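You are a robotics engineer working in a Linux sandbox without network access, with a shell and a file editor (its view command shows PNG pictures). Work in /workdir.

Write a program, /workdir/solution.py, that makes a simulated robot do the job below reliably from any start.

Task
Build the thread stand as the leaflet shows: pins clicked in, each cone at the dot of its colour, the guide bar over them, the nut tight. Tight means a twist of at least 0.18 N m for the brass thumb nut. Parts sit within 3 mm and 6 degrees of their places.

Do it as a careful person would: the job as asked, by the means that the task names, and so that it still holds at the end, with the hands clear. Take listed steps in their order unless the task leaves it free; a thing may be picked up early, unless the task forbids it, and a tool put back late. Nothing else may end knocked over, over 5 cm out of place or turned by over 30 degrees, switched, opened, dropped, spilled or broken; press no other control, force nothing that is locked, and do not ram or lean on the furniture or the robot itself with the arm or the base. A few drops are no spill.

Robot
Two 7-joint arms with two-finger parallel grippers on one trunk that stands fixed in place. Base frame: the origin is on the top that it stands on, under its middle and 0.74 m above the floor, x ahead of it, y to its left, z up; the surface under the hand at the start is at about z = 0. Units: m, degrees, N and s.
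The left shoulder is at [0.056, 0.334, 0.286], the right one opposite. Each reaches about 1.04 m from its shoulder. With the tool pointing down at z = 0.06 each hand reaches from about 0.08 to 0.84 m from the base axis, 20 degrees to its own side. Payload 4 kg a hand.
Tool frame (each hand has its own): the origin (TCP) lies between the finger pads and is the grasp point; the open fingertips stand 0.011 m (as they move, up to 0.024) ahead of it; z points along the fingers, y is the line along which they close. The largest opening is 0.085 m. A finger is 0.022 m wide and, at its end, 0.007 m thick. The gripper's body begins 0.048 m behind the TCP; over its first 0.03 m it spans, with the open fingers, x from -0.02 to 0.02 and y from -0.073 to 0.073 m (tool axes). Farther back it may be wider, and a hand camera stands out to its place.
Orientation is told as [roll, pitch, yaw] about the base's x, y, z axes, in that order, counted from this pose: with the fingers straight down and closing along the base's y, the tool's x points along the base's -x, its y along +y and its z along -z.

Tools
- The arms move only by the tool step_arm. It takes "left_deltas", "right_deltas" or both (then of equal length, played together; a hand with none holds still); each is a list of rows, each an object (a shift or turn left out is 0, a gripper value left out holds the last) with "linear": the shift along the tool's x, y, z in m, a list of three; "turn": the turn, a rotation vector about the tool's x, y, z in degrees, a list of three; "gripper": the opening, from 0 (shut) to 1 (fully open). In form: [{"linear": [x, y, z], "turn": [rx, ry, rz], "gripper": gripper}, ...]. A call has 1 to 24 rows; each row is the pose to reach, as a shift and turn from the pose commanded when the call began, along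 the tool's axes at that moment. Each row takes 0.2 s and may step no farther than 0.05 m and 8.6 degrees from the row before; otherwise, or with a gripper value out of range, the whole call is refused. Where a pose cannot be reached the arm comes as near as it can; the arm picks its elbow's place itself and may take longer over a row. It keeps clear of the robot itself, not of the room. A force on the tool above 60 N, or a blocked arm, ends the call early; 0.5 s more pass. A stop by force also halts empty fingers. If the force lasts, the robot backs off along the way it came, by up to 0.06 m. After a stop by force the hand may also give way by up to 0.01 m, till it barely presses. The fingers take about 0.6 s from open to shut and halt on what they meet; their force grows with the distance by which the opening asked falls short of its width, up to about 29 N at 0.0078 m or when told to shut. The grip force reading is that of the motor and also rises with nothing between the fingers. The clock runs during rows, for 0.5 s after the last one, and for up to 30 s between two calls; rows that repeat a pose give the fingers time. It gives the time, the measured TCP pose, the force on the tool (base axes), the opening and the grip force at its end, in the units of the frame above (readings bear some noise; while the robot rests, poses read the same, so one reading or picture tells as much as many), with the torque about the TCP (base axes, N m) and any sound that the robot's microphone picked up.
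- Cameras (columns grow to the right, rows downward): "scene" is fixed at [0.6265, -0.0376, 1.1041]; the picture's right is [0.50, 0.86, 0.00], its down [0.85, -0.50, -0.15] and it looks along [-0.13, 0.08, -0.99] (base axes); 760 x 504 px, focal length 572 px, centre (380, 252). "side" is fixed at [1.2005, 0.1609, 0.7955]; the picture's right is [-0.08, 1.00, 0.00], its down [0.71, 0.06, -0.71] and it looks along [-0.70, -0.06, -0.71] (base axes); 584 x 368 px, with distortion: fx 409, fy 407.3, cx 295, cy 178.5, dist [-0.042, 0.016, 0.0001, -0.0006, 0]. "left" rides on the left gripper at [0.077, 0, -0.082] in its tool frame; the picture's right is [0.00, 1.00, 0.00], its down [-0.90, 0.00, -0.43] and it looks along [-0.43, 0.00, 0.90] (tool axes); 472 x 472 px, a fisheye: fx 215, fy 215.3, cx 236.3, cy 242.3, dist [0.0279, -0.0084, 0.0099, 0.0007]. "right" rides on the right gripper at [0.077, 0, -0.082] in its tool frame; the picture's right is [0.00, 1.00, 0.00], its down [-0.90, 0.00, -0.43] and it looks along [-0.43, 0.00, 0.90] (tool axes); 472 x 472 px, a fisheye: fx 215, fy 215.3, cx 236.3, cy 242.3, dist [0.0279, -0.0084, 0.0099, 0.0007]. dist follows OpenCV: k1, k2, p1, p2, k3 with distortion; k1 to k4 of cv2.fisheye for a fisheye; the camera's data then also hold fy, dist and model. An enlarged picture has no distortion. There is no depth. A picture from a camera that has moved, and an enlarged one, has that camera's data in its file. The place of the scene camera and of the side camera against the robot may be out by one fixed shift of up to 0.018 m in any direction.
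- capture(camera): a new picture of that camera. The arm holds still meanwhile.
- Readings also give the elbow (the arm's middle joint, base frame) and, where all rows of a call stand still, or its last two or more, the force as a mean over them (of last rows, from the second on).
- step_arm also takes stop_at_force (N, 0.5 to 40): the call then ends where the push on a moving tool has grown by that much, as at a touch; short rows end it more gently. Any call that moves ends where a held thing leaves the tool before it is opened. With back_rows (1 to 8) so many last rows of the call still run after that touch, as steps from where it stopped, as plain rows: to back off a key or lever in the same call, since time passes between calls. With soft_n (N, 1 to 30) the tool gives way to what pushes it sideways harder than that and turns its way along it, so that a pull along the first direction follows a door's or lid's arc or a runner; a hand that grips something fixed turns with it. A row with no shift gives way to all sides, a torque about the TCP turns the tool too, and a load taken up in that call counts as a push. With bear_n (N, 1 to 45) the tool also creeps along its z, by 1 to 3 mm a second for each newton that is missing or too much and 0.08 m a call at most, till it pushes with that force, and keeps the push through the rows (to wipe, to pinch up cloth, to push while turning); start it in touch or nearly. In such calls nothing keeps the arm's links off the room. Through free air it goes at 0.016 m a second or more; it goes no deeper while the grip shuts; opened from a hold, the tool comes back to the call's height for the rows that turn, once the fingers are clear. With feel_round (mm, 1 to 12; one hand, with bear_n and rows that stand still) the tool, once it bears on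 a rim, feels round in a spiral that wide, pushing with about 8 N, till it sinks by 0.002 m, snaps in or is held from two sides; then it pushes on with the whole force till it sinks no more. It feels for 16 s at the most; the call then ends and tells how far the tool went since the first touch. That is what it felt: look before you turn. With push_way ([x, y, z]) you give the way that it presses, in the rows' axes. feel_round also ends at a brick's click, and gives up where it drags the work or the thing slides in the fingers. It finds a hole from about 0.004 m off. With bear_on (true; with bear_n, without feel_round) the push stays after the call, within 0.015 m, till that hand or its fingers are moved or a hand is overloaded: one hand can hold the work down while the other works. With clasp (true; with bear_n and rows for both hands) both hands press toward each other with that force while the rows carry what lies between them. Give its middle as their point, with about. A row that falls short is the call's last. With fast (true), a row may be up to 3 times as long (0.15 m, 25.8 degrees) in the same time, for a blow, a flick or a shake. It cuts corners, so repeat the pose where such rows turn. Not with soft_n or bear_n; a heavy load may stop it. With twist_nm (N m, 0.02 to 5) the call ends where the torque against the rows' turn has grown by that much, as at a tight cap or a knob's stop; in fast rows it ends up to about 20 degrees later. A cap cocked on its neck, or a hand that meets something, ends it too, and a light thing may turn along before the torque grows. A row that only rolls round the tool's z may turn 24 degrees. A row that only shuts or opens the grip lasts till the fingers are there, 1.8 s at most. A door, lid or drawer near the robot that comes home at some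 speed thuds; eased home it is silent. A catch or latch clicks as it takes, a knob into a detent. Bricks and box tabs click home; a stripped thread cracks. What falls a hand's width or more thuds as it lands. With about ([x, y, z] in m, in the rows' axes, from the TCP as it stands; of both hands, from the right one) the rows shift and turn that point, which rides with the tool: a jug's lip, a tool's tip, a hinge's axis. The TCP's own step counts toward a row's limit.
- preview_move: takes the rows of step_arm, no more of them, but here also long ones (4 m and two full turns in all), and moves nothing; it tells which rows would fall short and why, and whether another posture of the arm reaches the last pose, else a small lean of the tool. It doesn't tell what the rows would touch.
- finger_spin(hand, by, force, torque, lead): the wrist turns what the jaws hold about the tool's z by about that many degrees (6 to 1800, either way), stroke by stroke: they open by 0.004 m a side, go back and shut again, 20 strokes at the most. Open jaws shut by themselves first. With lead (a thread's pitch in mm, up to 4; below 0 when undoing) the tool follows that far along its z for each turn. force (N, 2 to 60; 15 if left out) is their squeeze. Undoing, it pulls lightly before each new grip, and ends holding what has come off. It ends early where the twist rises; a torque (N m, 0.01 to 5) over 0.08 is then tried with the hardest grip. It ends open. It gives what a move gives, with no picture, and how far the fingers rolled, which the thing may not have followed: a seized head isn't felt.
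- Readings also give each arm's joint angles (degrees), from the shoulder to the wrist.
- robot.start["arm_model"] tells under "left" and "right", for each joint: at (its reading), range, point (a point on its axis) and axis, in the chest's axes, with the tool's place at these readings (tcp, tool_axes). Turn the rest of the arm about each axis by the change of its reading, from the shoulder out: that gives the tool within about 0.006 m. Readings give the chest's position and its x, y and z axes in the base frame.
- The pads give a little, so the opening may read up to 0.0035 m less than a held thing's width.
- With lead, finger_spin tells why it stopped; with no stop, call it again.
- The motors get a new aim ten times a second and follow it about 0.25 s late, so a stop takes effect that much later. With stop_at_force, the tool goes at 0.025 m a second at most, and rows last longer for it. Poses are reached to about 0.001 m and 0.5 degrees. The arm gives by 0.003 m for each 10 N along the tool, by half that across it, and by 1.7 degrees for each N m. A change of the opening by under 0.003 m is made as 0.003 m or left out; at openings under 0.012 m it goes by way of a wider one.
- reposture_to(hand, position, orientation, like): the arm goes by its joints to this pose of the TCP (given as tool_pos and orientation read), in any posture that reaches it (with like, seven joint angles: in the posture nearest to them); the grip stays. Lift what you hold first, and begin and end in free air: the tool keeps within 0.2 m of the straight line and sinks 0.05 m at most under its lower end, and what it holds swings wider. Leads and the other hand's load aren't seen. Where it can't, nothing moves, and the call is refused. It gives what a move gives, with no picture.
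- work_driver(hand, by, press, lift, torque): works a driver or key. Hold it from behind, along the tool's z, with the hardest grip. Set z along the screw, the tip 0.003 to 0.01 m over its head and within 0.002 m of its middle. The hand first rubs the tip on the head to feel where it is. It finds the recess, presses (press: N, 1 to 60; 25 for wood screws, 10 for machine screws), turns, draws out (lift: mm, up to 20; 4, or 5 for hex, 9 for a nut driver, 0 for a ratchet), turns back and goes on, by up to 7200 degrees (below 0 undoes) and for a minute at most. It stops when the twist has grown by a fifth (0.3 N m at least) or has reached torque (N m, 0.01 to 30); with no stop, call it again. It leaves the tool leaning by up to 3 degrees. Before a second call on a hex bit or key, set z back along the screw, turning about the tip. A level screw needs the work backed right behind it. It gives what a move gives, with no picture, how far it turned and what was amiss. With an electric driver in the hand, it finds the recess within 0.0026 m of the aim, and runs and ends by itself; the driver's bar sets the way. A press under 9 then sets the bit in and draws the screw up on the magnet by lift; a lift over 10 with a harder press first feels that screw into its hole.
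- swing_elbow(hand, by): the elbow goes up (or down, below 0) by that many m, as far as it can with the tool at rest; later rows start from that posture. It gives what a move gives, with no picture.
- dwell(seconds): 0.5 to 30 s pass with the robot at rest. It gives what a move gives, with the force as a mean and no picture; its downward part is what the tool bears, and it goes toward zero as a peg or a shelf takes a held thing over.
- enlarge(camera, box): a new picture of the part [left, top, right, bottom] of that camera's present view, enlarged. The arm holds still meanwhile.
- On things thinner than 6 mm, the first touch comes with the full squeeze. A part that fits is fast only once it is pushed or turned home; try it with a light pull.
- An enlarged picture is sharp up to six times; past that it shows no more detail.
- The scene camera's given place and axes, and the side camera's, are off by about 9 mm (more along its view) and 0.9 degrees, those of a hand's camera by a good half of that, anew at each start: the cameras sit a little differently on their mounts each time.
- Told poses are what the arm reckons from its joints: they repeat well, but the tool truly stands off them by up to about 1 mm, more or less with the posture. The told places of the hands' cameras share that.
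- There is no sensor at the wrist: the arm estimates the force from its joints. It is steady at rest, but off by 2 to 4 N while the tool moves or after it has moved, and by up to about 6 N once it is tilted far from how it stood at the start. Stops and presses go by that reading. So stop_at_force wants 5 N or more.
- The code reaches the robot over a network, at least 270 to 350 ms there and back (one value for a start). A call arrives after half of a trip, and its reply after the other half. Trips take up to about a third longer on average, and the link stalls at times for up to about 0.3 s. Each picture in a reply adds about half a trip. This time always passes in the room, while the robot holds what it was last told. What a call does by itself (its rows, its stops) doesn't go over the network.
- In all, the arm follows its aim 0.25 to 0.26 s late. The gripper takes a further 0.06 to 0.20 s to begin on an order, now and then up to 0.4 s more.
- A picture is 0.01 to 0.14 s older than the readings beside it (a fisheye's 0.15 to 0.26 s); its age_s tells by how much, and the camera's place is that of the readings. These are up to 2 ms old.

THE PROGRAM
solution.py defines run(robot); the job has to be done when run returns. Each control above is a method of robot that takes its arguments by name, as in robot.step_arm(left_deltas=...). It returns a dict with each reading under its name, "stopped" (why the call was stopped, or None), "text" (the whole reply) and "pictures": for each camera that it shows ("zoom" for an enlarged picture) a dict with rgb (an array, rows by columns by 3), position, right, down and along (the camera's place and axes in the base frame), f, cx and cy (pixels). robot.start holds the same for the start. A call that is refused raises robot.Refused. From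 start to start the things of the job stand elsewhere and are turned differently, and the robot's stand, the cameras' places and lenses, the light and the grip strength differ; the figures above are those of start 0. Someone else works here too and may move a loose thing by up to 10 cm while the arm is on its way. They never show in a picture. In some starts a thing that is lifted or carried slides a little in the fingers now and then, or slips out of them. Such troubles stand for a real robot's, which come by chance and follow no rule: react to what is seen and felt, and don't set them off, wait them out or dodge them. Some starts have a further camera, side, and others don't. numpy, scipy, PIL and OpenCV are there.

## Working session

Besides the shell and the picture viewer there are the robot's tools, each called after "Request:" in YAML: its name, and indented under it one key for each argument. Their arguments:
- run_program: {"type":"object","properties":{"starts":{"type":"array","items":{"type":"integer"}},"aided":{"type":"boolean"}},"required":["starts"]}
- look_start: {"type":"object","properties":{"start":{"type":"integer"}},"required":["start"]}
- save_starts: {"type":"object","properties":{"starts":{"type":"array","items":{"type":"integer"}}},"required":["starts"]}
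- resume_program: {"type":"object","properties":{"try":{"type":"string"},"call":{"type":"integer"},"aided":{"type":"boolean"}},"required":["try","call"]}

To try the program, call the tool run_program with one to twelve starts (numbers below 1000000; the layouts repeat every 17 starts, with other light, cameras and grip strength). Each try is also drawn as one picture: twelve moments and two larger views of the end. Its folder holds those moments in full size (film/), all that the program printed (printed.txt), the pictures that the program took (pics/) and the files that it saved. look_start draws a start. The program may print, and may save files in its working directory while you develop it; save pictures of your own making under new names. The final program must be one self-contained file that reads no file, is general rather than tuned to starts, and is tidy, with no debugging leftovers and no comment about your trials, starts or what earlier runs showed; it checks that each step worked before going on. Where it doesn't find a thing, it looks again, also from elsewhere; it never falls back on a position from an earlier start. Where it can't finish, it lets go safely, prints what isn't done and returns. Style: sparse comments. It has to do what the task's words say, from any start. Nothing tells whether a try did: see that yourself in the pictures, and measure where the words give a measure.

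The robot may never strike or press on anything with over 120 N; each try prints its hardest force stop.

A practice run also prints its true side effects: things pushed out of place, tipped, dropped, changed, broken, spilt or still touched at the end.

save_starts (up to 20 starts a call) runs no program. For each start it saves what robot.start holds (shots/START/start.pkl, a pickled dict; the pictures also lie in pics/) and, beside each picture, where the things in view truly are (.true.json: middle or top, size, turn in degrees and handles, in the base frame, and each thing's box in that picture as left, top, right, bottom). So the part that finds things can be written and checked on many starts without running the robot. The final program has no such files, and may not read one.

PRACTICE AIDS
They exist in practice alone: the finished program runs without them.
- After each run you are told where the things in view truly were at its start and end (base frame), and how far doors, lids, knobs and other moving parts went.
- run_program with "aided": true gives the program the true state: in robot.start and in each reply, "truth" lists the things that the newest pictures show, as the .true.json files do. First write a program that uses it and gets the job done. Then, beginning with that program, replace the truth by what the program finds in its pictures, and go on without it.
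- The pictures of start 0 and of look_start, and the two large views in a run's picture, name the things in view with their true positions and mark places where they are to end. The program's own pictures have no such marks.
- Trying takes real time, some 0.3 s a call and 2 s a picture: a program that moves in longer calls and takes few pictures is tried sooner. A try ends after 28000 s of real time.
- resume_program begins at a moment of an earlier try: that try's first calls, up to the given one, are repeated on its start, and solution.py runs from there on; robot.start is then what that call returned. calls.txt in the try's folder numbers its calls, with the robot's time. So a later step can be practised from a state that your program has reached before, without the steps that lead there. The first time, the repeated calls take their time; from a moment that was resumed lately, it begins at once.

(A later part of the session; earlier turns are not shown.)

```bash
cd /workdir && cat src/c_vision.py
```

```text
def picture_pose(picture):
    axes = np.array([picture["right"], picture["down"], picture["along"]], float).T
    return Pose(picture["position"], Rotation.from_matrix(axes).as_matrix())


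def lens(picture, points):
    """Pixels of points given in the camera's own frame."""
    x, y, z = np.moveaxis(points, -1, 0)
    if picture.get("model") == "fisheye":
        r = np.hypot(x, y) + 1e-12
        angle = np.arctan2(r, z)
        scale = angle * np.polyval([*picture["dist"][3::-1], 1], angle ** 2) / r
    else:
        scale = 1 / np.maximum(z, 1e-4)
    fx, fy = picture["f"], picture.get("fy", picture["f"])
    return np.stack([picture["cx"] + fx * x * scale, picture["cy"] + fy * y * scale], -1)


def apart(part, a, b):
    """How far a part moves at most from one pose to the other."""
    return np.linalg.norm(a(part.balls[:, :3]) - b(part.balls[:, :3]), axis=1).max()


def edge_field(rgb):
    """The direction of the sharp edges, as vectors at twice their angle."""
    gx, gy = (cv2.Sobel(rgb, cv2.CV_32F, *order) / 8 for order in ((1, 0), (0, 1)))
    power = (gx * gx + gy * gy).sum(-1)
    ridge = np.maximum(np.sqrt(power) - cv2.GaussianBlur(np.sqrt(power), (0, 0), 2), 0)
    weight = ridge / (ridge + 0.8) / (power + 1)
    return np.dstack([(gx * gx - gy * gy).sum(-1), 2 * (gx * gy).sum(-1)]) * weight[..., None]


def patch_field(part, rgb, cell):
    """Where the picture shows thread or brass, or else grey patches no wider than the part."""
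    r, g, b = np.moveaxis(rgb, -1, 0)
    if part in (CONE, NUT):
        patch = np.clip((np.hypot(2 * r - g - b, math.sqrt(3) * (g - b)) / (r + g + b + 1) - 0.45) / 0.15, 0, 1)
    else:
        disc = cv2.getStructuringElement(cv2.MORPH_ELLIPSE, (int((2 * part.radius + 0.01) / cell) | 1,) * 2)
        patch = np.tanh(cv2.morphologyEx(b - r / 2, cv2.MORPH_TOPHAT, disc) / 20)
    return np.dstack([patch, 0 * patch]).astype(np.float32)


def patch_stencil(part):
    """Points in and around a lying part, weighted for and against, the ends most."""
    points = np.array(list(itertools.product([0], np.arange(-40, 41) * MM, np.arange(-10, 260) * MM)))
    gap = part.distance(points)
    weight = np.where(abs(points[:, 2] - part.middle[2]) > part.middle[2] - 0.025, 3, 1)
    inside, around = weight * (gap < -MM), weight * (gap > 1.5 * MM) * (gap < 7 * MM)
    values = inside / inside.sum() - around / around.sum()
    return points[values != 0], np.c_[values, 0 * values][values != 0]


class Fit:
    """seen: the share of a part that nothing hides; support: the share of that which the picture bears out."""

    def __init__(self, pose, support=0.0, seen=0.0):
        self.pose, self.support, self.seen = pose, support, seen
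        self.seen_at, self.colour = pose, None

    def good(self, support=0.7, seen=0.3):
        return self.support >= support and self.seen >= seen


class View:
    """A picture with its camera's corrected place; balls are the fingers that block it."""

    def __init__(self, picture, correction=np.zeros(6), balls=()):
        self.picture, self.balls = picture, balls
        self.tool = None
        self.told = picture_pose(picture)
        self.camera = self.told.nudged(correction)
        self.rgb = cv2.GaussianBlur(np.asarray(picture["rgb"], np.float32), (0, 0), 0.6)

    def project(self, points):
        return lens(self.picture, self.camera.inv()(points))

    def pixel(self, point):
        return max(self.camera.inv()(point)[2], 0.02) / self.picture["f"]

    def shows(self, points, border=4):
        uv = self.project(points)
        return ((uv > border) & (uv < np.array(self.rgb.shape[1::-1]) - border)).all(-1)

    def sample(self, uv):
        flat = (uv.reshape(-1, uv.shape[-2], 2) - 0.5).astype(np.float32)
        colours = [ndimage.map_coordinates(self.rgb[..., k], flat[..., ::-1].transpose(2, 0, 1), order=1,
                                           mode="nearest") for k in range(3)]
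        return np.stack(colours, -1).reshape(*uv.shape[:-1], 3)

    def colour(self, pose, edges):
        points = pose(edges[:, :3])
        return np.median(self.sample(self.project(points)[None])[0], axis=0)

    def unblocked(self, points):
        """Which points lie in the picture and not behind the fingers."""
        rays = points - self.camera.p
        free, lengths, rays = self.shows(points), np.linalg.norm(rays, axis=-1), unit(rays)
        for *centre, radius in self.balls:
            offset = centre - self.camera.p
            along = rays @ offset
            free &= (along > lengths) | (offset @ offset - along ** 2 > (radius + 0.7 * MM) ** 2)
        return free

    def free(self, points, own, others):
        """Which points nothing hides."""
        rays = unit(self.camera.p - points)
        steps = np.r_[1, 2, 3.5, 5, 7, np.arange(10, 130, 4), np.arange(130, 280, 6)] * MM
        march = points[:, None] + rays[:, None] * steps[:, None]
        free = self.unblocked(points) & (own.distance(march) > -0.25 * MM).all(1)
        low, high = march[..., :2].min((0, 1)), march[..., :2].max((0, 1))
        for other in others:
            reach = other.part.radius + other.part.top * math.sin(math.radians(other.pose.tilt)) + 0.01
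            if (other.pose.p[:2] > low - reach).all() and (other.pose.p[:2] < high + reach).all():
                free &= (other.distance(march) > np.minimum(1.5 * MM, 0.2 * steps) - 0.5 * MM).all(1)
        return free

    def find_edges(self, points, tangents, polarity, reach):
        """Looks across each edge; gives the pixels found, the normals and which were found."""
        uv = self.project(points)
        along = unit(self.project(points + tangents * 1e-4) - uv)
        normal = np.c_[-along[:, 1], along[:, 0]]
        offsets = np.arange(-math.ceil(2 * reach) - 3, math.ceil(2 * reach) + 3.5) / 2
        strip = uv[:, None, None] + np.array([-1.2, 0, 1.2])[:, None, None] * along[:, None, None]
        colours = self.sample(strip + offsets[:, None] * normal[:, None, None])
        across = (colours[:, :, 4:] - colours[:, :, :-4]).mean(1) / 2
        sideways = np.linalg.norm(colours[:, 2, 2:-2] - colours[:, 0, 2:-2], axis=-1) / 2.4
        size = np.linalg.norm(across, axis=-1)
        strength = np.where(polarity[:, None] == 0, size, across.sum(-1) / math.sqrt(3) * polarity[:, None])
        offsets = offsets[2:-2]
        peak = (strength[:, 1:-1] >= strength[:, :-2]) & (strength[:, 1:-1] > strength[:, 2:])
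        peak &= (strength[:, 1:-1] > 2.5) & (sideways[:, 1:-1] < 0.6 * size[:, 1:-1] + 0.7)
        merit = peak * np.sqrt(abs(strength[:, 1:-1])) * np.exp(-0.7 * (offsets[1:-1] / reach) ** 2)
        rows, best = np.arange(len(uv)), merit.argmax(1) + 1
        a, b, c = (strength[rows, best + k] for k in (-1, 0, 1))
        offset = offsets[best] + 0.25 * np.clip((c - a) / np.maximum(2 * b - a - c, 1e-6), -1, 1)
        return uv + normal * offset[:, None], normal, merit.max(1) > 0

    def fit(self, part, pose, slack, reach=4 * MM, others=()):
        """Fits a part's edges. slack: how far it may be off along (m) and about (degrees) its axes."""
        slack = np.maximum(np.r_[slack[:3], np.radians(slack[3:])], 1e-6)
        step, pixel = np.zeros(6), self.pixel(pose(part.middle))
        reach = max(reach / pixel, 2.5)
        for stage, span in enumerate((reach, reach * 0.6, max(reach / 3, 2), max(reach / 6, 1.5), 1.5)):
            now = pose.nudged(step)
            if stage in (0, 2):
                edges = part.edges_from(now.inv()(self.camera.p))
                total = edges[:, 7].sum()
                riders = [Thing(t.part, now * t.local) if getattr(t.parent, "part", None) is part else t for t in others]
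                edges = edges[self.free(now(edges[:, :3]), Thing(part, now), riders)]
                if len(edges) < 8:
                    return Fit(pose)
            found, normal, valid = self.find_edges(now(edges[:, :3]), edges[:, 3:6] @ now.R.T, edges[:, 6], span)

            def misses(x):
                return ((self.project(pose.nudged(x)(edges[:, :3])) - found) * normal).sum(1)

            miss = misses(step)
            slopes = np.array([(misses(step + d) - miss) / 1e-5 for d in np.eye(6) * 1e-5]).T
            change = np.zeros(6)
            for scale in np.maximum(span * np.array([1, 0.5, 0.3, 0.25, 0.25]), 0.5):
                weight = valid * edges[:, 7] / (1 + ((miss + slopes @ change) / scale) ** 2) ** 2 / (2 * scale) ** 2
                normal_matrix = slopes.T @ (slopes * weight[:, None]) + np.diag(slack ** -2)
                change = -np.linalg.solve(normal_matrix, slopes.T @ (weight * miss) + step / slack ** 2)
            step += change
        hit = valid & (abs(misses(step)) < max(1.0, 0.3 * MM / pixel))
        weight = edges[:, 7]
        return Fit(pose.nudged(step), weight[hit].sum() / weight.sum(), weight.sum() / total)

    def rank(self, edges, shifts, turns, blur):
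        """How well the edges match the picture at each of many poses."""
        field = cv2.GaussianBlur(edge_field(self.rgb), (0, 0), blur)
        scores = []
        for first in range(0, len(shifts), 2000):
            p, R = shifts[first:first + 2000], turns[first:first + 2000]
            points = np.einsum("nij,kj->nki", R, edges[:, :3]) + p[:, None]
            uv = self.project(points)
            tx, ty = np.moveaxis(unit(self.project(points + np.einsum("nij,kj->nki", R, edges[:, 3:6]) * 1e-4) - uv), -1, 0)
            seen = cv2.remap(field, (uv - 0.5).astype(np.float32), None, cv2.INTER_LINEAR)
            scores.append((seen[..., 0] * (ty * ty - tx * tx) - seen[..., 1] * 2 * tx * ty) @ edges[:, 7])
        return np.concatenate(scores) / edges[:, 7].sum()

    def best_of(self, part, poses, slack, others=(), most=5):
        """Fits a part from the likeliest of many poses around the first."""
        edges = part.edges_from(poses[0].inv()(self.camera.p))
        edges = edges[self.free(poses[0](edges[:, :3]), Thing(part, poses[0]), others)]
        if len(edges) < 8:
            return Fit(poses[0])
        blur = max(1.0, 0.5 * MM / self.pixel(poses[0](part.middle)))
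        scores = self.rank(edges, np.array([p.p for p in poses]), np.array([p.R for p in poses]), blur)
        starts = []
        for i in np.argsort(-scores)[:200]:
            if len(starts) < most and all(apart(part, poses[i], other) > 2.5 * MM for other in starts):
                starts.append(poses[i])
        return max((self.fit(part, pose, slack, 1.5 * MM, others) for pose in starts), key=lambda f: f.support)

    def candidates(self, part, guess, radius, swing, most):
        """Likely poses: the guess, shifted by up to the radius and spun by up to the swing.
        A standing part is matched by the edges of its top, a lying one by its patch of colour."""
        lying, centre = guess.lying, guess(part.middle)
        z = centre[2] if lying else guess.p[2] + part.top
        extent = np.linalg.norm((guess(part.balls[:, :3]) - centre)[:, :2], axis=1).max()
        step, swing = min(6, 0.16 / extent), min(swing, 180 if lying else part.period / 2)
        fine = max(0.8 * self.pixel([*centre[:2], z]), 0.4 * MM)
        shrink = max(1, round(min(extent / 40, 1.8 * MM) / fine))
        cell = fine * shrink
        size = cv2.getOptimalDFTSize(int(2 * (radius + extent) / cell) + 24)
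        axis = (np.arange(size * shrink) - (size // 2 + 0.5) * shrink + 0.5) * fine
        grid = np.stack(np.broadcast_arrays(centre[0] + axis[None], centre[1] + axis[:, None], z), -1)
        uv = (self.project(grid) - 0.5).astype(np.float32)
        flat = cv2.remap(self.rgb, uv[..., 0], uv[..., 1], cv2.INTER_LINEAR, borderMode=cv2.BORDER_REPLICATE)
        if lying:
            field = patch_field(part, cv2.resize(flat, (size, size), interpolation=cv2.INTER_AREA), cell)
            field *= self.unblocked(grid[::shrink, ::shrink])[..., None]
            points, values = patch_stencil(part)
        else:
            field = cv2.resize(edge_field(flat) * self.shows(grid, 1)[..., None], (size, size), interpolation=cv2.INTER_AREA)
            field = cv2.GaussianBlur(field, (0, 0), 1.1) - cv2.GaussianBlur(field, (0, 0), 6)
            edges = part.edges[abs(part.edges[:, 2] - part.top) < MM]
            points = edges[:, :3]
        spectrum = cv2.dft(field, flags=cv2.DFT_COMPLEX_OUTPUT)
        best, best_spin = np.zeros((size, size), np.float32), np.zeros((size, size))
        for spin in np.linspace(-swing, swing, 1 + math.ceil(2 * swing / step)):
            pose = guess.spun(spin, centre)
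            if not lying:
                tx, ty, _ = pose.R @ edges[:, 3:6].T
                values = np.c_[ty * ty - tx * tx, -2 * tx * ty] / len(edges)
            x, y, _ = np.round((pose(points) - centre) / cell).astype(int).T
            stencil = np.zeros((size, size, 2), np.float32)
            np.add.at(stencil, (y % size, x % size), values)
            product = cv2.mulSpectrums(spectrum, cv2.dft(stencil, flags=cv2.DFT_COMPLEX_OUTPUT), 0, conjB=True)
            score = cv2.idft(product, flags=cv2.DFT_SCALE)[..., 0]
            best_spin[score > best] = spin
            best = np.maximum(best, score)
        axis = (np.arange(size) - size // 2) * cell
        best *= np.hypot(axis[None], axis[:, None]) <= radius
        peaks = best == ndimage.maximum_filter(best, int((40 if lying else 6) * MM / cell) | 1)
        ranked = sorted(zip(*np.nonzero(peaks & (best > max(0.025, 0.45 * best.max())))), key=lambda ij: -best[ij])
        return [Fit(guess.spun(best_spin[i, j], centre).moved([axis[j], axis[i], 0]), best[i, j], 1.0) for i, j in ranked[:most]]

    def fit_fallen(self, part, pose, others):
        """Fits a part that may rest with one side higher."""
        middle = pose * Pose(part.middle)
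        if pose.lying:
            poses = scatter(middle, [0, 3 * MM, 8 * MM, 9, 15, 0], [MM, 1.5 * MM, 2 * MM, 3, 5, 1])
            slack = [5 * MM, 3 * MM, 4 * MM, 3, 5, 0]
        else:
            poses = scatter(middle, [4 * MM, 4 * MM, 0, 16, 16, 3], [2 * MM] * 3 + [4, 4, 1.5])
            slack = [3 * MM, 3 * MM, 8 * MM, 4, 4, 2]
        return self.best_of(part, [p * Pose(-part.middle) for p in poses], slack, others, 2)


HUES = {"red": 0, "yellow": 48, "green": 130, "blue": 220}


def name_colour(shares):
    r, g, b = shares
    hue = heading([2 * r - g - b, math.sqrt(3) * (g - b)])
    return "black" if np.ptp(shares) < 0.23 else min(HUES, key=lambda name: abs(wrap(hue - HUES[name])))


def cone_colour(view, pose):
    """The thread's colour against the white of the core."""
    return name_colour(view.colour(pose, circle(0, 0, 91, 16.5)) / (view.colour(pose, circle(0, 0, 105, 9.6)) + 1))


def dot_colours(view, pose):
    """The dots' colours against the grey of the plate."""
    ratios = [view.colour(pose, circle(*dot / MM, 3)) / (view.colour(pose, circle(*dot / MM, 8.3)) + 1) for dot in DOTS]
    return tuple(name_colour(ratio / ratio.max()) for ratio in ratios)


def looks_right(view, part, pose):
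    """Tells a part from a chance match of edges by its shades."""
    def shade(*shape):
        return view.colour(pose, shape[0](*shape[1:]))

    if pose.lying:
        ground = view.colour(upright(pose(part.middle)), circle(0, 0, 0, part.top / MM / 2 + 25))
        return ground[0] > 1.28 * ground[2] or ground.sum() < 420
    if part is BASE:
        return len(set(dot_colours(view, pose)) - {"black"}) >= 2
    if part is BLOCK:
        r, g, b = shade(rectangle, 0, 0, 26, 90, 25) / (shade(rectangle, 0, 0, 0, 125, 60) + 1)
        return r > 0.8 * b and 0.2 < g < 0.85
    if part is BAR:
        stem, eyelets = shade(rectangle, 0, -30, 10, 6, 15), [shade(circle, x, -65, 10, 3.8) for x in (-78, 0, 78)]
        crossbar = shade(rectangle, 0, -65, 10, 65, 3)
        return min(map(sum, eyelets)) > 1.2 * stem.sum() and np.ptp(stem / (crossbar + 1)) < 0.3 * stem.sum() / crossbar.sum()
    if part is NUT:
        face = shade(circle, 0, 0, 15, 9)
        return shade(circle, 0, 0, 15, 1.2).sum() < 0.7 * face.sum() and face[0] >= face[2]
    if part is HOLDER:
        return shade(circle, 0, 0, 50, 2.5).sum() < 0.7 * shade(circle, 0, 0, 50, 8.5).sum()
    return True
```

```bash
cd /workdir && cat src/d_arm.py
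```

```text
FULL_OPEN = 0.085
TRUNK_RADIUS = 0.06
FOREARM_RADIUS = 0.05


class Arm:
    def __init__(self, cell, hand):
        self.cell, self.hand = cell, hand
        self.kin = Kinematics(cell.reply, hand)
        self.wide = View(cell.reply["pictures"][hand])
        self.mounts = [self.pose.inv() * self.wide.told]
        self.mount = self.mounts[0]
        self.correction = np.zeros(6)
        self.calibrated = False
        self.held, self.width = None, 0.0
        self.commanded, self.agreed = self.pose, 1

    def reading(self, name):
        return np.array(self.cell.reply[f"{self.hand}_{name}"], float)

    @property
    def pose(self):
        turn = Rotation.from_euler("xyz", self.reading("orientation"), degrees=True)
        return Pose(self.reading("tool_pos"), turn.as_matrix() @ TOOL_DOWN)

    @property
    def opening(self):
        return float(np.clip(self.reading("opening"), 0, FULL_OPEN))

    def bearing(self, point):
        return heading(np.array(point[:2]) - self.kin.shoulder[:2])

    def balls(self, pose=None, fingers_only=False):
        balls = hand_balls(self.opening)
        balls = balls[balls[:, 2] > -0.08] if fingers_only else balls
        balls[:, :3] = (pose or self.pose)(balls[:, :3])
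        return balls

    def clearance(self, poses, opening=None, skip=(), load=True):
        """For each pose, the least distance of the hand and its load from anything else."""
        balls = hand_balls(self.opening if opening is None else opening)
        if self.held and load:
            carried = self.held.part.balls.copy()
            carried[:, :3] = self.held.local(carried[:, :3])
            balls = np.vstack([balls, carried])
        points = np.concatenate([[pose(balls[:, :3]) for pose in poses], self.kin.forearms(poses)], 1)
        radii = np.r_[balls[:, 3], [FOREARM_RADIUS] * 3]
        gaps = np.minimum(points[..., 2], np.hypot(points[..., 0], points[..., 1]) - TRUNK_RADIUS)
        gaps = np.minimum(gaps, self.cell.unknown_distance(points))
        for thing in self.cell.others(self.held):
            if thing not in skip:
                corners = thing.points
                near = ((points > corners.min(0) - 0.12) & (points < corners.max(0) + 0.12)).all(-1)
                gaps[near] = np.minimum(gaps[near], thing.distance(points[near]))
        for other in self.cell.arms:
            if other is not self and np.linalg.norm(points[:, 0] - other.pose.p, axis=1).min() < 0.45:
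                for *centre, radius in other.balls():
                    gaps = np.minimum(gaps, np.linalg.norm(points - centre, axis=-1) - radius)
        return (gaps - radii).min(1)

    def margin(self, pose):
        return self.kin.margin(self.kin.solve(pose))

    def track(self, asked=None):
        """Rows count from the commanded pose, about which the readings scatter."""
        shift, turn = self.pose.gap(asked) if asked else (1, 0)
        self.agreed = min(self.agreed + 1, 4) if shift < 1.4 * MM and turn < 1 else 1
        self.commanded = (asked or self.pose).toward(self.pose, 1 / self.agreed)

    def act(self, name, **arguments):
        reply = self.cell.call(name, hand=self.hand, **arguments)
        self.track()
        return reply

    def play(self, poses, opening=None, **options):
        """Runs through the poses, a row each; True unless the robot stopped it."""
        for first in range(0, len(poses), 24):
            batch = poses[first:first + 24]
            steps = [self.commanded.inv() * pose for pose in batch]
            rows = [{"linear": step.p.round(6).tolist(), "turn": turn_of(step.R).round(4).tolist()} for step in steps]
            if opening is not None:
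                rows[0]["gripper"] = float(np.clip(opening / FULL_OPEN, 0, 1))
            stopped = self.cell.call("step_arm", **{f"{self.hand}_deltas": rows}, **options)["stopped"]
            if any(any(row["linear"] + row["turn"]) for row in rows) or options:
                self.track(None if stopped or "bear_n" in options else batch[-1])
            if self.held and (self.opening < 0.5 * self.width or "left the tool" in str(stopped)):
                thing, self.held = self.held, None
                thing.put(thing.pose, lost=True)
                raise Trouble(f"the {thing} slipped out of the fingers")
            if stopped:
                return False
        return True

    def slide(self, goal, step=0.02, **options):
        """A straight move."""
        start = self.commanded
        shift, turn = start.gap(goal)
        count = max(1, math.ceil(shift / step), math.ceil(turn / 7))
        return self.play([start.toward(goal, k / count) for k in range(1, count + 1)], **options)

    def reach(self, goal, step=0.02):
        """A straight move through free air, repeated if it falls short."""
        for _ in range(3):
            if self.slide(goal, step) and self.pose.gap(goal)[0] < 1.4 * MM and self.pose.gap(goal)[1] < 1:
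                return
        raise Trouble(f"the {self.hand} arm did not get there")

    def creep(self, goal, step, force=10):
        """A straight move that ends at a touch; True if there was none."""
        return self.slide(goal, step, stop_at_force=force)

    def bear(self, force, rows=5, sway=0.0, **options):
        """Presses down; swaying round frees a part that binds."""
        circuit = [self.commanded.moved(rot(UP, turn) @ [sway, 0, 0]) for turn in range(0, 360, 45) for _ in range(2) if sway]
        down = self.commanded.R.T @ -UP
        return self.play(circuit + [self.commanded] * rows, bear_n=force, push_way=down.tolist(), **options)

    def grip(self, opening):
        self.play([self.commanded] * 2, opening)

    def route(self, goal, height, pull):
        """Up, across and down; pull draws the high part toward the middle of the reach and rights the hand."""
        start = self.commanded
        (yaw0, *tilt0), (yaw1, *tilt1) = split(start), split(goal)
        yaw0 += 360 * math.floor((self.bearing(start.p) - yaw0) / 360 + 1)
        yaw1 += 360 * math.floor((self.bearing(goal.p) - yaw1) / 360 + 1)
        corners = [np.r_[start.p, yaw0, tilt0], np.r_[goal.p, yaw1, tilt1]]
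        if height:
            above = [np.r_[c[:2], max(c[2], height), c[3:]] for c in corners]
            for corner in above:
                outward = corner[:2] - self.kin.shoulder[:2]
                corner[:2] -= unit(outward) * pull * np.sign(np.linalg.norm(outward) - 0.45)
                corner[4] *= 1 - pull / 0.1
            corners[1:1] = above
        corners = np.array(corners)
        legs = np.diff(corners, axis=0)
        rows = np.maximum(np.linalg.norm(legs[:, :3], axis=1) / (0.03 if self.held else 0.042),
                          (np.hypot(legs[:, 3], legs[:, 4]) + abs(legs[:, 5])) / 7.5)
        marks = np.r_[0, np.cumsum(rows + 1e-6)]
        ramp = np.r_[0.3, 0.65, np.ones(max(0, math.ceil(marks[-1] - 1.9))), 0.65, 0.3]
        at = np.cumsum(ramp) / ramp.sum() * marks[-1]
        path = np.array([np.interp(at, marks, column) for column in corners.T]).T
        return [tool_pose(row[:3], *row[3:]) for row in path[:-1]] + [goal]

    def can_follow(self, path):
        joints = [self.kin.solve(pose) for pose in path]
        if min(map(self.kin.margin, joints)) < min(2, self.margin(self.pose) - 1):
            return False
        return all(a is None or b is None or abs(a - b).max() < 90 for a, b in zip(joints, joints[1:]))

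    def travel(self, goal, opening=None):
        """Goes through free air by the lowest clear route."""
        wide = max(self.opening, opening or 0)
        ends = self.clearance([self.pose, goal], wide)
        low = min(self.pose.p[2], goal.p[2])
        best = None
        for pull, height in itertools.product((0, 0.05, 0.1), [0, *np.arange(low + 0.03, 0.56, 0.03)]):
            path = self.route(goal, height, pull)
            way = np.array([[np.linalg.norm(pose.p - end.p) for end in (self.pose, goal)] for pose in path])
            wanted = np.minimum(self.cell.berth, (ends - 2 * MM + 0.12 * np.maximum(way - 0.03, 0)).min(1))
            lack = (wanted - self.clearance(path, wide)).max()
            if (best is None or lack < best[0]) and self.can_follow(path):
                best = lack, path
                if lack <= 0:
                    break
        if best is None or best[0] > 0.6 * self.cell.berth:
            raise Trouble(f"the {self.hand} arm has no clear route")
        if not self.play(best[1] + [goal], opening):
            raise Trouble(f"the {self.hand} arm was stopped on its way")
        self.raise_elbow()
        if self.pose.gap(goal)[0] > 0.03 or self.pose.gap(goal)[1] > 15:
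            raise Trouble(f"the {self.hand} arm did not get there")
        if self.agreed == 1:
            self.reach(goal)

    def raise_elbow(self):
        """Returns the elbow to the top, which the plans assume."""
        joints = self.kin.solve(self.pose)
        if joints is not None and np.linalg.norm(self.kin.forward(joints)[1][3] - self.reading("elbow")) > 0.06:
            self.act("swing_elbow", by=0.3)

    @property
    def park_pose(self):
        bearing = 55 * np.sign(self.kin.shoulder[1])
        return tool_pose([*(self.kin.shoulder + rot(UP, bearing) @ [0.4, 0, 0])[:2], 0.44], bearing + 180)

    def park(self):
        goal = self.park_pose
        if self.pose.gap(goal)[0] < 0.02:
            return
        if self.pose.p[2] < 0.4:
            outward = self.pose.p[:2] - self.kin.shoulder[:2]
            spot = self.kin.shoulder[:2] + unit(outward) * np.clip(np.linalg.norm(outward), 0.3, 0.55)
            bearing = self.bearing(spot)
            self.travel(tool_pose([*spot, 0.42], bearing + np.clip((split(self.pose)[0] - bearing) % 360, 30, 330)))
        orientation = Rotation.from_matrix(goal.R @ TOOL_DOWN).as_euler("xyz", degrees=True)
        self.act("reposture_to", position=goal.p.tolist(), orientation=orientation.tolist(),
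                 like=self.kin.solve(goal).tolist())

    def preview(self, pose):
        """The view that the camera would have from a tool pose, without its picture."""
        self.wide.camera, self.wide.balls = (pose * self.mount).nudged(self.correction), self.balls(pose, True)
        return self.wide

    def look(self, points, border=0.012):
        """An enlarged picture of these points from the hand's camera."""
        wide, points = self.preview(self.pose), np.atleast_2d(points)
        pad = wide.picture["f"] * border / np.linalg.norm(points - wide.camera.p, axis=1).min()
        picture = self.cell.enlarge(self.hand, wide, wide.project(points), pad)
        if len(self.mounts) < 30:
            self.mounts.append(self.pose.inv() * picture_pose(picture))
            turns = Rotation.from_matrix([m.R for m in self.mounts])
            self.mount = Pose(np.median([m.p for m in self.mounts], axis=0), turns.mean().as_matrix())
        view = View(picture, self.correction, wide.balls)
        view.tool = view.told * self.mount.inv()
        return view

    def aim(self, point, distance, yaw, lean):
        """The tool pose from which the camera looks straight at a point."""
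        pose = tool_pose(point, yaw, lean)
        return pose.moved(-pose.R @ self.mount([0, 0, distance]))
```

```bash
cd /workdir && cat src/e_cell.py
```

```text
KIT = {BASE: 1, BAR: 1, CONE: 4, HOLDER: 3, BLOCK: 1, NUT: 1}
BASE_MARKS = np.array([*HOLES, *DOTS, SOCKET])
SCENE_TILES = ((0.45, 0.12), (0.25, -0.1), (0.68, 0.34), (0.25, 0.25), (0.6, -0.1), (0.55, 0.5), (0.8, 0.1))
SWEEP = ((0.45, 0.15), (0.25, 0.25), (0.45, 0.4), (0.7, 0.5), (0.7, 0.25), (0.55, -0.05), (0.3, -0.2), (0.2, 0.0))


class Cell:
    """The robot and what is known of the table."""

    def __init__(self, robot):
        self.robot, self.reply = robot, robot.start
        self.scene = View(robot.start["pictures"]["scene"])
        self.things, self.ground, self.fence, self.rest = [], [], None, None
        self.berth = 0.06
        self.heard = ""
        self.dot_votes, self.mirages = [], []
        self.arms = [Arm(self, hand) for hand in HANDS]

    def call(self, name, **arguments):
        try:
            reply = getattr(self.robot, name)(**arguments)
        except self.robot.Refused as refusal:
            raise Trouble(f"{name} was refused: {refusal}") from None
        if "left_tool_pos" in reply:
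            self.reply = reply
            self.heard += "".join(line for line in reply["text"].splitlines() if line.startswith("heard"))
        return reply

    def enlarge(self, camera, wide, pixels, pad):
        size = np.array(wide.rgb.shape[1::-1])
        low, high = pixels.min(0) - pad, pixels.max(0) + pad
        half = np.minimum(size * max(((high - low) / size).max(), 1 / 6), size) / 2
        middle = np.clip((low + high) / 2, half, size - half)
        box = np.r_[middle - half, middle + half].round().astype(int).tolist()
        return self.call("enlarge", camera=camera, box=box)["pictures"]["zoom"]

    def all(self, part):
        return [thing for thing in self.things if thing.part is part]

    @property
    def base(self):
        return self.all(BASE)[0]

    def others(self, thing):
        return [other for other in self.things if other is not thing and not other.lost]

    def note_ground(self):
        self.ground += [thing.middle[:2] for thing in self.others(None)]
        self.ground += [mark[:2] for base in self.all(BASE) for mark in base.pose(BASE_MARKS)]
        self.fence = ConvexHull(self.ground, qhull_options="QJ").equations if len(self.ground) > 3 else None

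    def beyond(self, points):
        """How far points lie outside the ground that the kit was found on."""
        return (points[..., :2] @ self.fence[:, :2].T + self.fence[:, 2]).max(-1)

    def unknown_distance(self, points):
        """Outside that ground, something as tall as the leaflet may be in the way."""
        if self.fence is None:
            return points[..., 2] - 0.27
        return np.maximum(points[..., 2] - 0.27, 0.87 * (0.06 + 0.55 * points[..., 2] - self.beyond(points)))

    def free_spots(self, thing):
        """Places on the table with room for a thing, each with the room that it has to spare."""
        low, high = np.min(self.ground, 0), np.max(self.ground, 0)
        spots = np.array(list(itertools.product(*(np.arange(a, b, 0.03) for a, b in zip(low, high)), [0.015])))
        room = [other.distance(spots) for other in self.others(thing)] + [0.07 - 4 * self.beyond(spots)]
        room = np.min(room + [np.linalg.norm(spots - self.rest, axis=1) - 0.07], 0)
        room -= np.linalg.norm(thing.part.balls[:, :2] - thing.part.middle[:2], axis=1).max()
        return [(spots[i], room[i]) for i in np.argsort(-room)[:40]]

    def lift_hands(self):
        rises = {arm: arm.pose.R.T @ UP * max(0, 0.42 - arm.pose.p[2]) for arm in self.arms}
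        self.call("step_arm", **{f"{arm.hand}_deltas": [{"linear": (rise * k / 10).tolist()} for k in range(1, 11)]
                                 for arm, rise in rises.items()})
        for arm in self.arms:
            arm.track()
            arm.park()

    def make_way(self, arm):
        for other in self.arms:
            if other is not arm:
                other.park()

    def scene_view(self, centre, radius):
        scene = self.scene
        picture = self.enlarge("scene", scene, scene.project([centre]), radius / scene.pixel(centre))
        return View(picture, np.r_[(scene.told.inv() * scene.camera).p, 0, 0, 0])

    def overlook(self, centre, distance, arms):
        """Takes a camera to a new place above a point; gives its arm, or None where none gets there."""
        options = [(arm, arm.aim(centre, distance, arm.bearing(centre) + turn, lean))
                   for arm in arms for turn in range(30, 360, 50) for lean in (22, 0, -12)]
        options = [(min(arm.margin(pose), 25) + 20 * arm.calibrated + split(pose)[1] / 3, arm, pose) for arm, pose in options
                   if arm.margin(pose) > 5 and arm.clearance([pose], FULL_OPEN)[0] > 0.03
                   and (pose.gap(arm.pose)[0] > 0.15 or pose.gap(arm.pose)[1] > 60)]
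        for _, arm, pose in sorted(options, key=lambda option: -option[0])[:3]:
            with suppress(Trouble):
                self.make_way(arm)
                arm.travel(pose, None if arm.held else FULL_OPEN)
                return arm
        return None

    def hand_views(self, places, radius):
        for x, y, *_ in places:
            centre = np.r_[x, y, 0.03]
            arm = self.overlook(centre, 0.46, [arm for arm in self.arms if arm.held] or self.arms)
            if arm:
                yield arm.look(centre, radius), centre, radius + 0.04

    def views(self, near=None):
        """Looks from ever more places; gives each view with the middle and radius of what it covers."""
        if near is not None:
            yield from self.hand_views([near, near], 0.19)
        for arm in self.arms:
            if not arm.held:
                arm.park()
        for x, y in SCENE_TILES:
            yield self.scene_view(np.r_[x, y, 0.03], 0.24), np.r_[x, y, 0.03], 0.36
        yield from self.hand_views(SWEEP, 0.22)

    def flats(self, part):
        """The things on which a part may have come to rest."""
        return [] if part in (BASE, BLOCK) else self.all(BASE) + self.all(BLOCK)

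    def level(self, part, points):
        """The height of the top under each point."""
        levels = np.zeros(points.shape[:-1])
        for flat in self.flats(part):
            *_, top = flat.part.boxes[0]
            over = flat.distance(points * [1, 1, 0] + UP * top / 2) < -2 * MM
            levels = np.where(over, top, levels)
        return levels

    def settle(self, view, part, pose):
        """The pose, along the line of sight, in which a part rests on what is under it."""
        mark = part.middle if pose.lying else part.middle * [1, 1, 0] + UP * part.top
        seen = place = pose(mark)
        sight = (view.camera.p - seen) / (view.camera.p - seen)[2]
        for _ in range(2):
            if pose.lying:
                poses = [part.resting(place, 0, tilt).spun(heading(pose.R[:, 2]), place)
                         for tilt in part.tilts[-1] + np.arange(-30, 31, 2)]
                points = np.array([p(part.balls[:, :3]) for p in poses])
                rises = (self.level(part, points) - points[..., 2]).max(1)
                rest = min((p.raised(rise) for p, rise in zip(poses, rises)), key=lambda p: p(mark)[2])
            else:
                level = self.level(part, place)
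                if part is BAR and (view.tool is None or abs(pose.p[2] - REST_TOP) < abs(pose.p[2] - level)):
                    level = REST_TOP
                rest = part.resting(place, level).spun(pose.yaw, place)
            place = seen + sight * (rest(mark) - seen)[2]
        return rest.moved(place - rest(mark))

    def match(self, view, part, guess, radius, swing, others, depth=MM, most=4):
        """Parts of a kind that rest about as guessed, the best first."""
        slack = [5 * MM, 5 * MM, depth, 0, 0, 3 if part.period else 0]
        fits = []
        for fit in view.candidates(part, guess, radius, swing, most):
            pose = self.settle(view, part, fit.pose)
            if not pose.lying:
                fit = view.fit(part, pose, slack, (4 if part.radius > 0.05 else 1.5) * MM, others)
            elif part in RODS:
                ridge = pose(line((-8, 0, 0), (-8, 0, part.top / MM))[:, :3])
                fit = Fit(pose, fit.support, view.free(ridge, Thing(part, pose), others).mean() ** 3)
            else:
                fit = view.fit_fallen(part, pose, others)
            if part is BAR and view.tool and 0.3 < fit.support < 0.8:
                tilted = view.fit_fallen(part, fit.pose, others)
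                fit = tilted if tilted.support > fit.support + 0.1 else fit
            if fit.seen > 0.25 and fit.support > 0.62 and looks_right(view, part, fit.pose):
                fit.colour = cone_colour(view, fit.pose) if part is CONE and not pose.lying else None
                if part is not BAR or fit.pose.tilt < 4:
                    fit.pose = self.settle(view, part, fit.pose)
                fits.append(fit)
        return sorted(fits, key=lambda fit: -fit.support)

    def spot(self, view, part, centre, radius, known, tilt=0):
        """Parts of a kind in a wide view, other than the known things."""
        found = []
        guess = part.resting(centre, REST_TOP if part is BAR else 0, tilt)
        depth = 0.01 if part.radius > 0.05 else 3 * MM
        for fit in self.match(view, part, guess, radius, 180, known, depth, 8):
            thing = Thing(part, fit.pose, colour=fit.colour)
            rivals = [t for t in known + found if t not in self.flats(part) and getattr(t.parent, "part", None) is not part]
            taken = any(rival.distance(thing.middle) < 0.008 for rival in rivals)
            whole = not part.period or view.shows(thing.points).all()
            if fit.good(0.62 if tilt else 0.72, 0.35) and whole and not taken:
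                found.append(thing)
        return found

    def survey(self):
        """Finds the kit."""
        for view, centre, radius in self.views():
            for part, count in KIT.items():
                lacking = count - len(self.all(part))
                found = self.spot(view, part, centre, radius, self.things)[:lacking] if lacking else []
                self.things += found
                if found and part is BAR:
                    self.rest = found[0].middle
                if found and part is BLOCK:
                    self.things += [Thing(PIN, Pose(seat), found[0]) for seat in PIN_SEATS]
                    self.things += [Thing(MAST, Pose(MAST_SEAT), found[0])]
                    self.orient(view, found[0])
            self.note_ground()
            if all(len(self.all(part)) == count for part, count in KIT.items()):
                return

    def orient(self, view, block):
        """Tells the two ends of the block apart by what stands in it."""
        def support(pose):
            block.put(pose)
            riders = [thing for thing in self.things if thing.parent is block]
            slack = [2 * MM, 2 * MM, MM, 0.5, 0.5, 0]
            fits = [view.best_of(t.part, scatter(t.pose, [4 * MM, 4 * MM, 0, 0, 0, 0], [MM] * 6), slack, self.others(t), 2)
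                    for t in riders]
            return sum(fit.support * fit.seen for fit in fits)

        block.put(max([block.pose, block.pose * upright([0, 0, 0], 180)], key=support))

    def seek(self, thing):
        """Finds a thing that is no longer where it was, standing or lying."""
        if thing.pose.lying and not thing.lost:
            self.mirages.append(thing.middle)
        for view, centre, radius in self.views(thing.middle):
            tilts = [tilt for tilt in thing.part.tilts if view.tool or not tilt]
            for found in itertools.chain(*(self.spot(view, thing.part, centre, radius, self.others(thing), t) for t in tilts)):
                tried = any(np.linalg.norm(found.middle - mirage) < 0.02 for mirage in self.mirages)
                if found.colour in (thing.colour, None) and not tried and self.beyond(found.middle) < 0.25:
                    thing.put(found.pose)
                    if thing.part is BLOCK:
                        self.orient(view, thing)
                    return self.note_ground()
        raise Trouble(f"the {thing} is nowhere to be seen")

    def refind(self, arm, thing):
        """Finds a loose thing close to where it was, from where the hand is."""
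        view = arm.look(thing.points, 0.03)
        fits = self.match(view, thing.part, thing.pose, 0.03, 18 if thing.pose.lying else 8, self.others(thing))
        if fits:
            thing.put(fits[0].pose)
            thing.colour = fits[0].colour or thing.colour
        return bool(fits)

    def calibrate(self, arm):
        """Finds how the hand's camera truly sits, from views of the base."""
        base, first = self.base, self.base.pose
        centre = base.pose([0, 0.014, PLATE_TOP])
        outward = centre[:2] - arm.kin.shoulder[:2]
        spot = arm.kin.shoulder[:2] + unit(outward) * np.clip(np.linalg.norm(outward), 0.36, 0.58)
        bearing = arm.bearing(spot)
        poses = [tool_pose([*spot, 0.29], bearing + turn) for turn in (180, 290)]
        poses += [tool_pose([*spot, 0.185], bearing + turn) for turn in (300, 180, 60)]
        poses += [tool_pose([*spot, 0.29], bearing + 70)]
        poses += [arm.aim(centre + rot(UP, bearing) @ [along, 0, 0], 0.33, bearing + turn, 22)
                  for along, turn in ((-0.06, 110), (0.07, 150))]
        sights = []
        for pose in poses:
            lifted = [pose.raised(rise) for rise in (0, 0.04, 0.08, 0.14)]
            lifted = [pose for pose in lifted if arm.margin(pose) > 4 and arm.clearance([pose], FULL_OPEN)[0] > 0.03]
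            if not lifted:
                continue
            arm.travel(lifted[0], FULL_OPEN)
            view = arm.look(base.pose(BASE_MARKS), 0.02 if sights else 0.045)
            fits = self.match(view, BASE, base.pose, 0.045, 6, self.others(base), 8 * MM, 2)
            if fits and fits[0].good():
                fit = view.fit(BASE, fits[0].seen_at, [0.01] * 3 + [2] * 3, 1.5 * MM, self.others(base))
                sights.append((view, view.project(fit.pose(BASE_MARKS))))
                base.put(upright([*fit.pose.p[:2], 0], fit.pose.yaw))
                if view.free(fit.pose(DOTS), Thing(BASE, fit.pose), self.others(base)).all():
                    self.dot_votes.append(dot_colours(view, fit.pose))
        if len(sights) < 5:
            self.seek(base)
            raise Trouble("too few views of the base")

        def misses(x):
            marks = upright(x[6:9], math.degrees(x[9]))(BASE_MARKS)
            slips = x[10:].reshape(-1, 6)
            rows = [(lens(view.picture, view.told.nudged(x[:6] + slip).inv()(marks)) - pixels).ravel() / 0.1
                    for (view, pixels), slip in zip(sights, slips)]
            return np.concatenate([*rows, (slips / ([0.2 * MM] * 3 + [0.0005] * 3)).ravel(), x[:6] / 0.01, [x[8] / MM]])

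        guess = np.r_[arm.correction, base.pose.p, math.radians(base.pose.yaw), np.zeros(6 * len(sights))]
        x = least_squares(misses, guess, x_scale=1e-3).x
        if abs(x[10:].reshape(-1, 6)[:, :3]).max() > 1.2 * MM:
            raise Trouble("the views of the base disagree")
        base.put(upright(x[6:9], math.degrees(x[9])))
        if not any(other.calibrated for other in self.arms):
            shift = np.r_[(base.pose.p - first.p)[:2], 0]
            self.scene.camera = self.scene.camera.moved(shift)
            for thing in self.others(base):
                if thing.parent is None:
                    thing.put(thing.pose.moved(shift))
        arm.correction, arm.calibrated, self.berth = x[:6], True, 0.035
```

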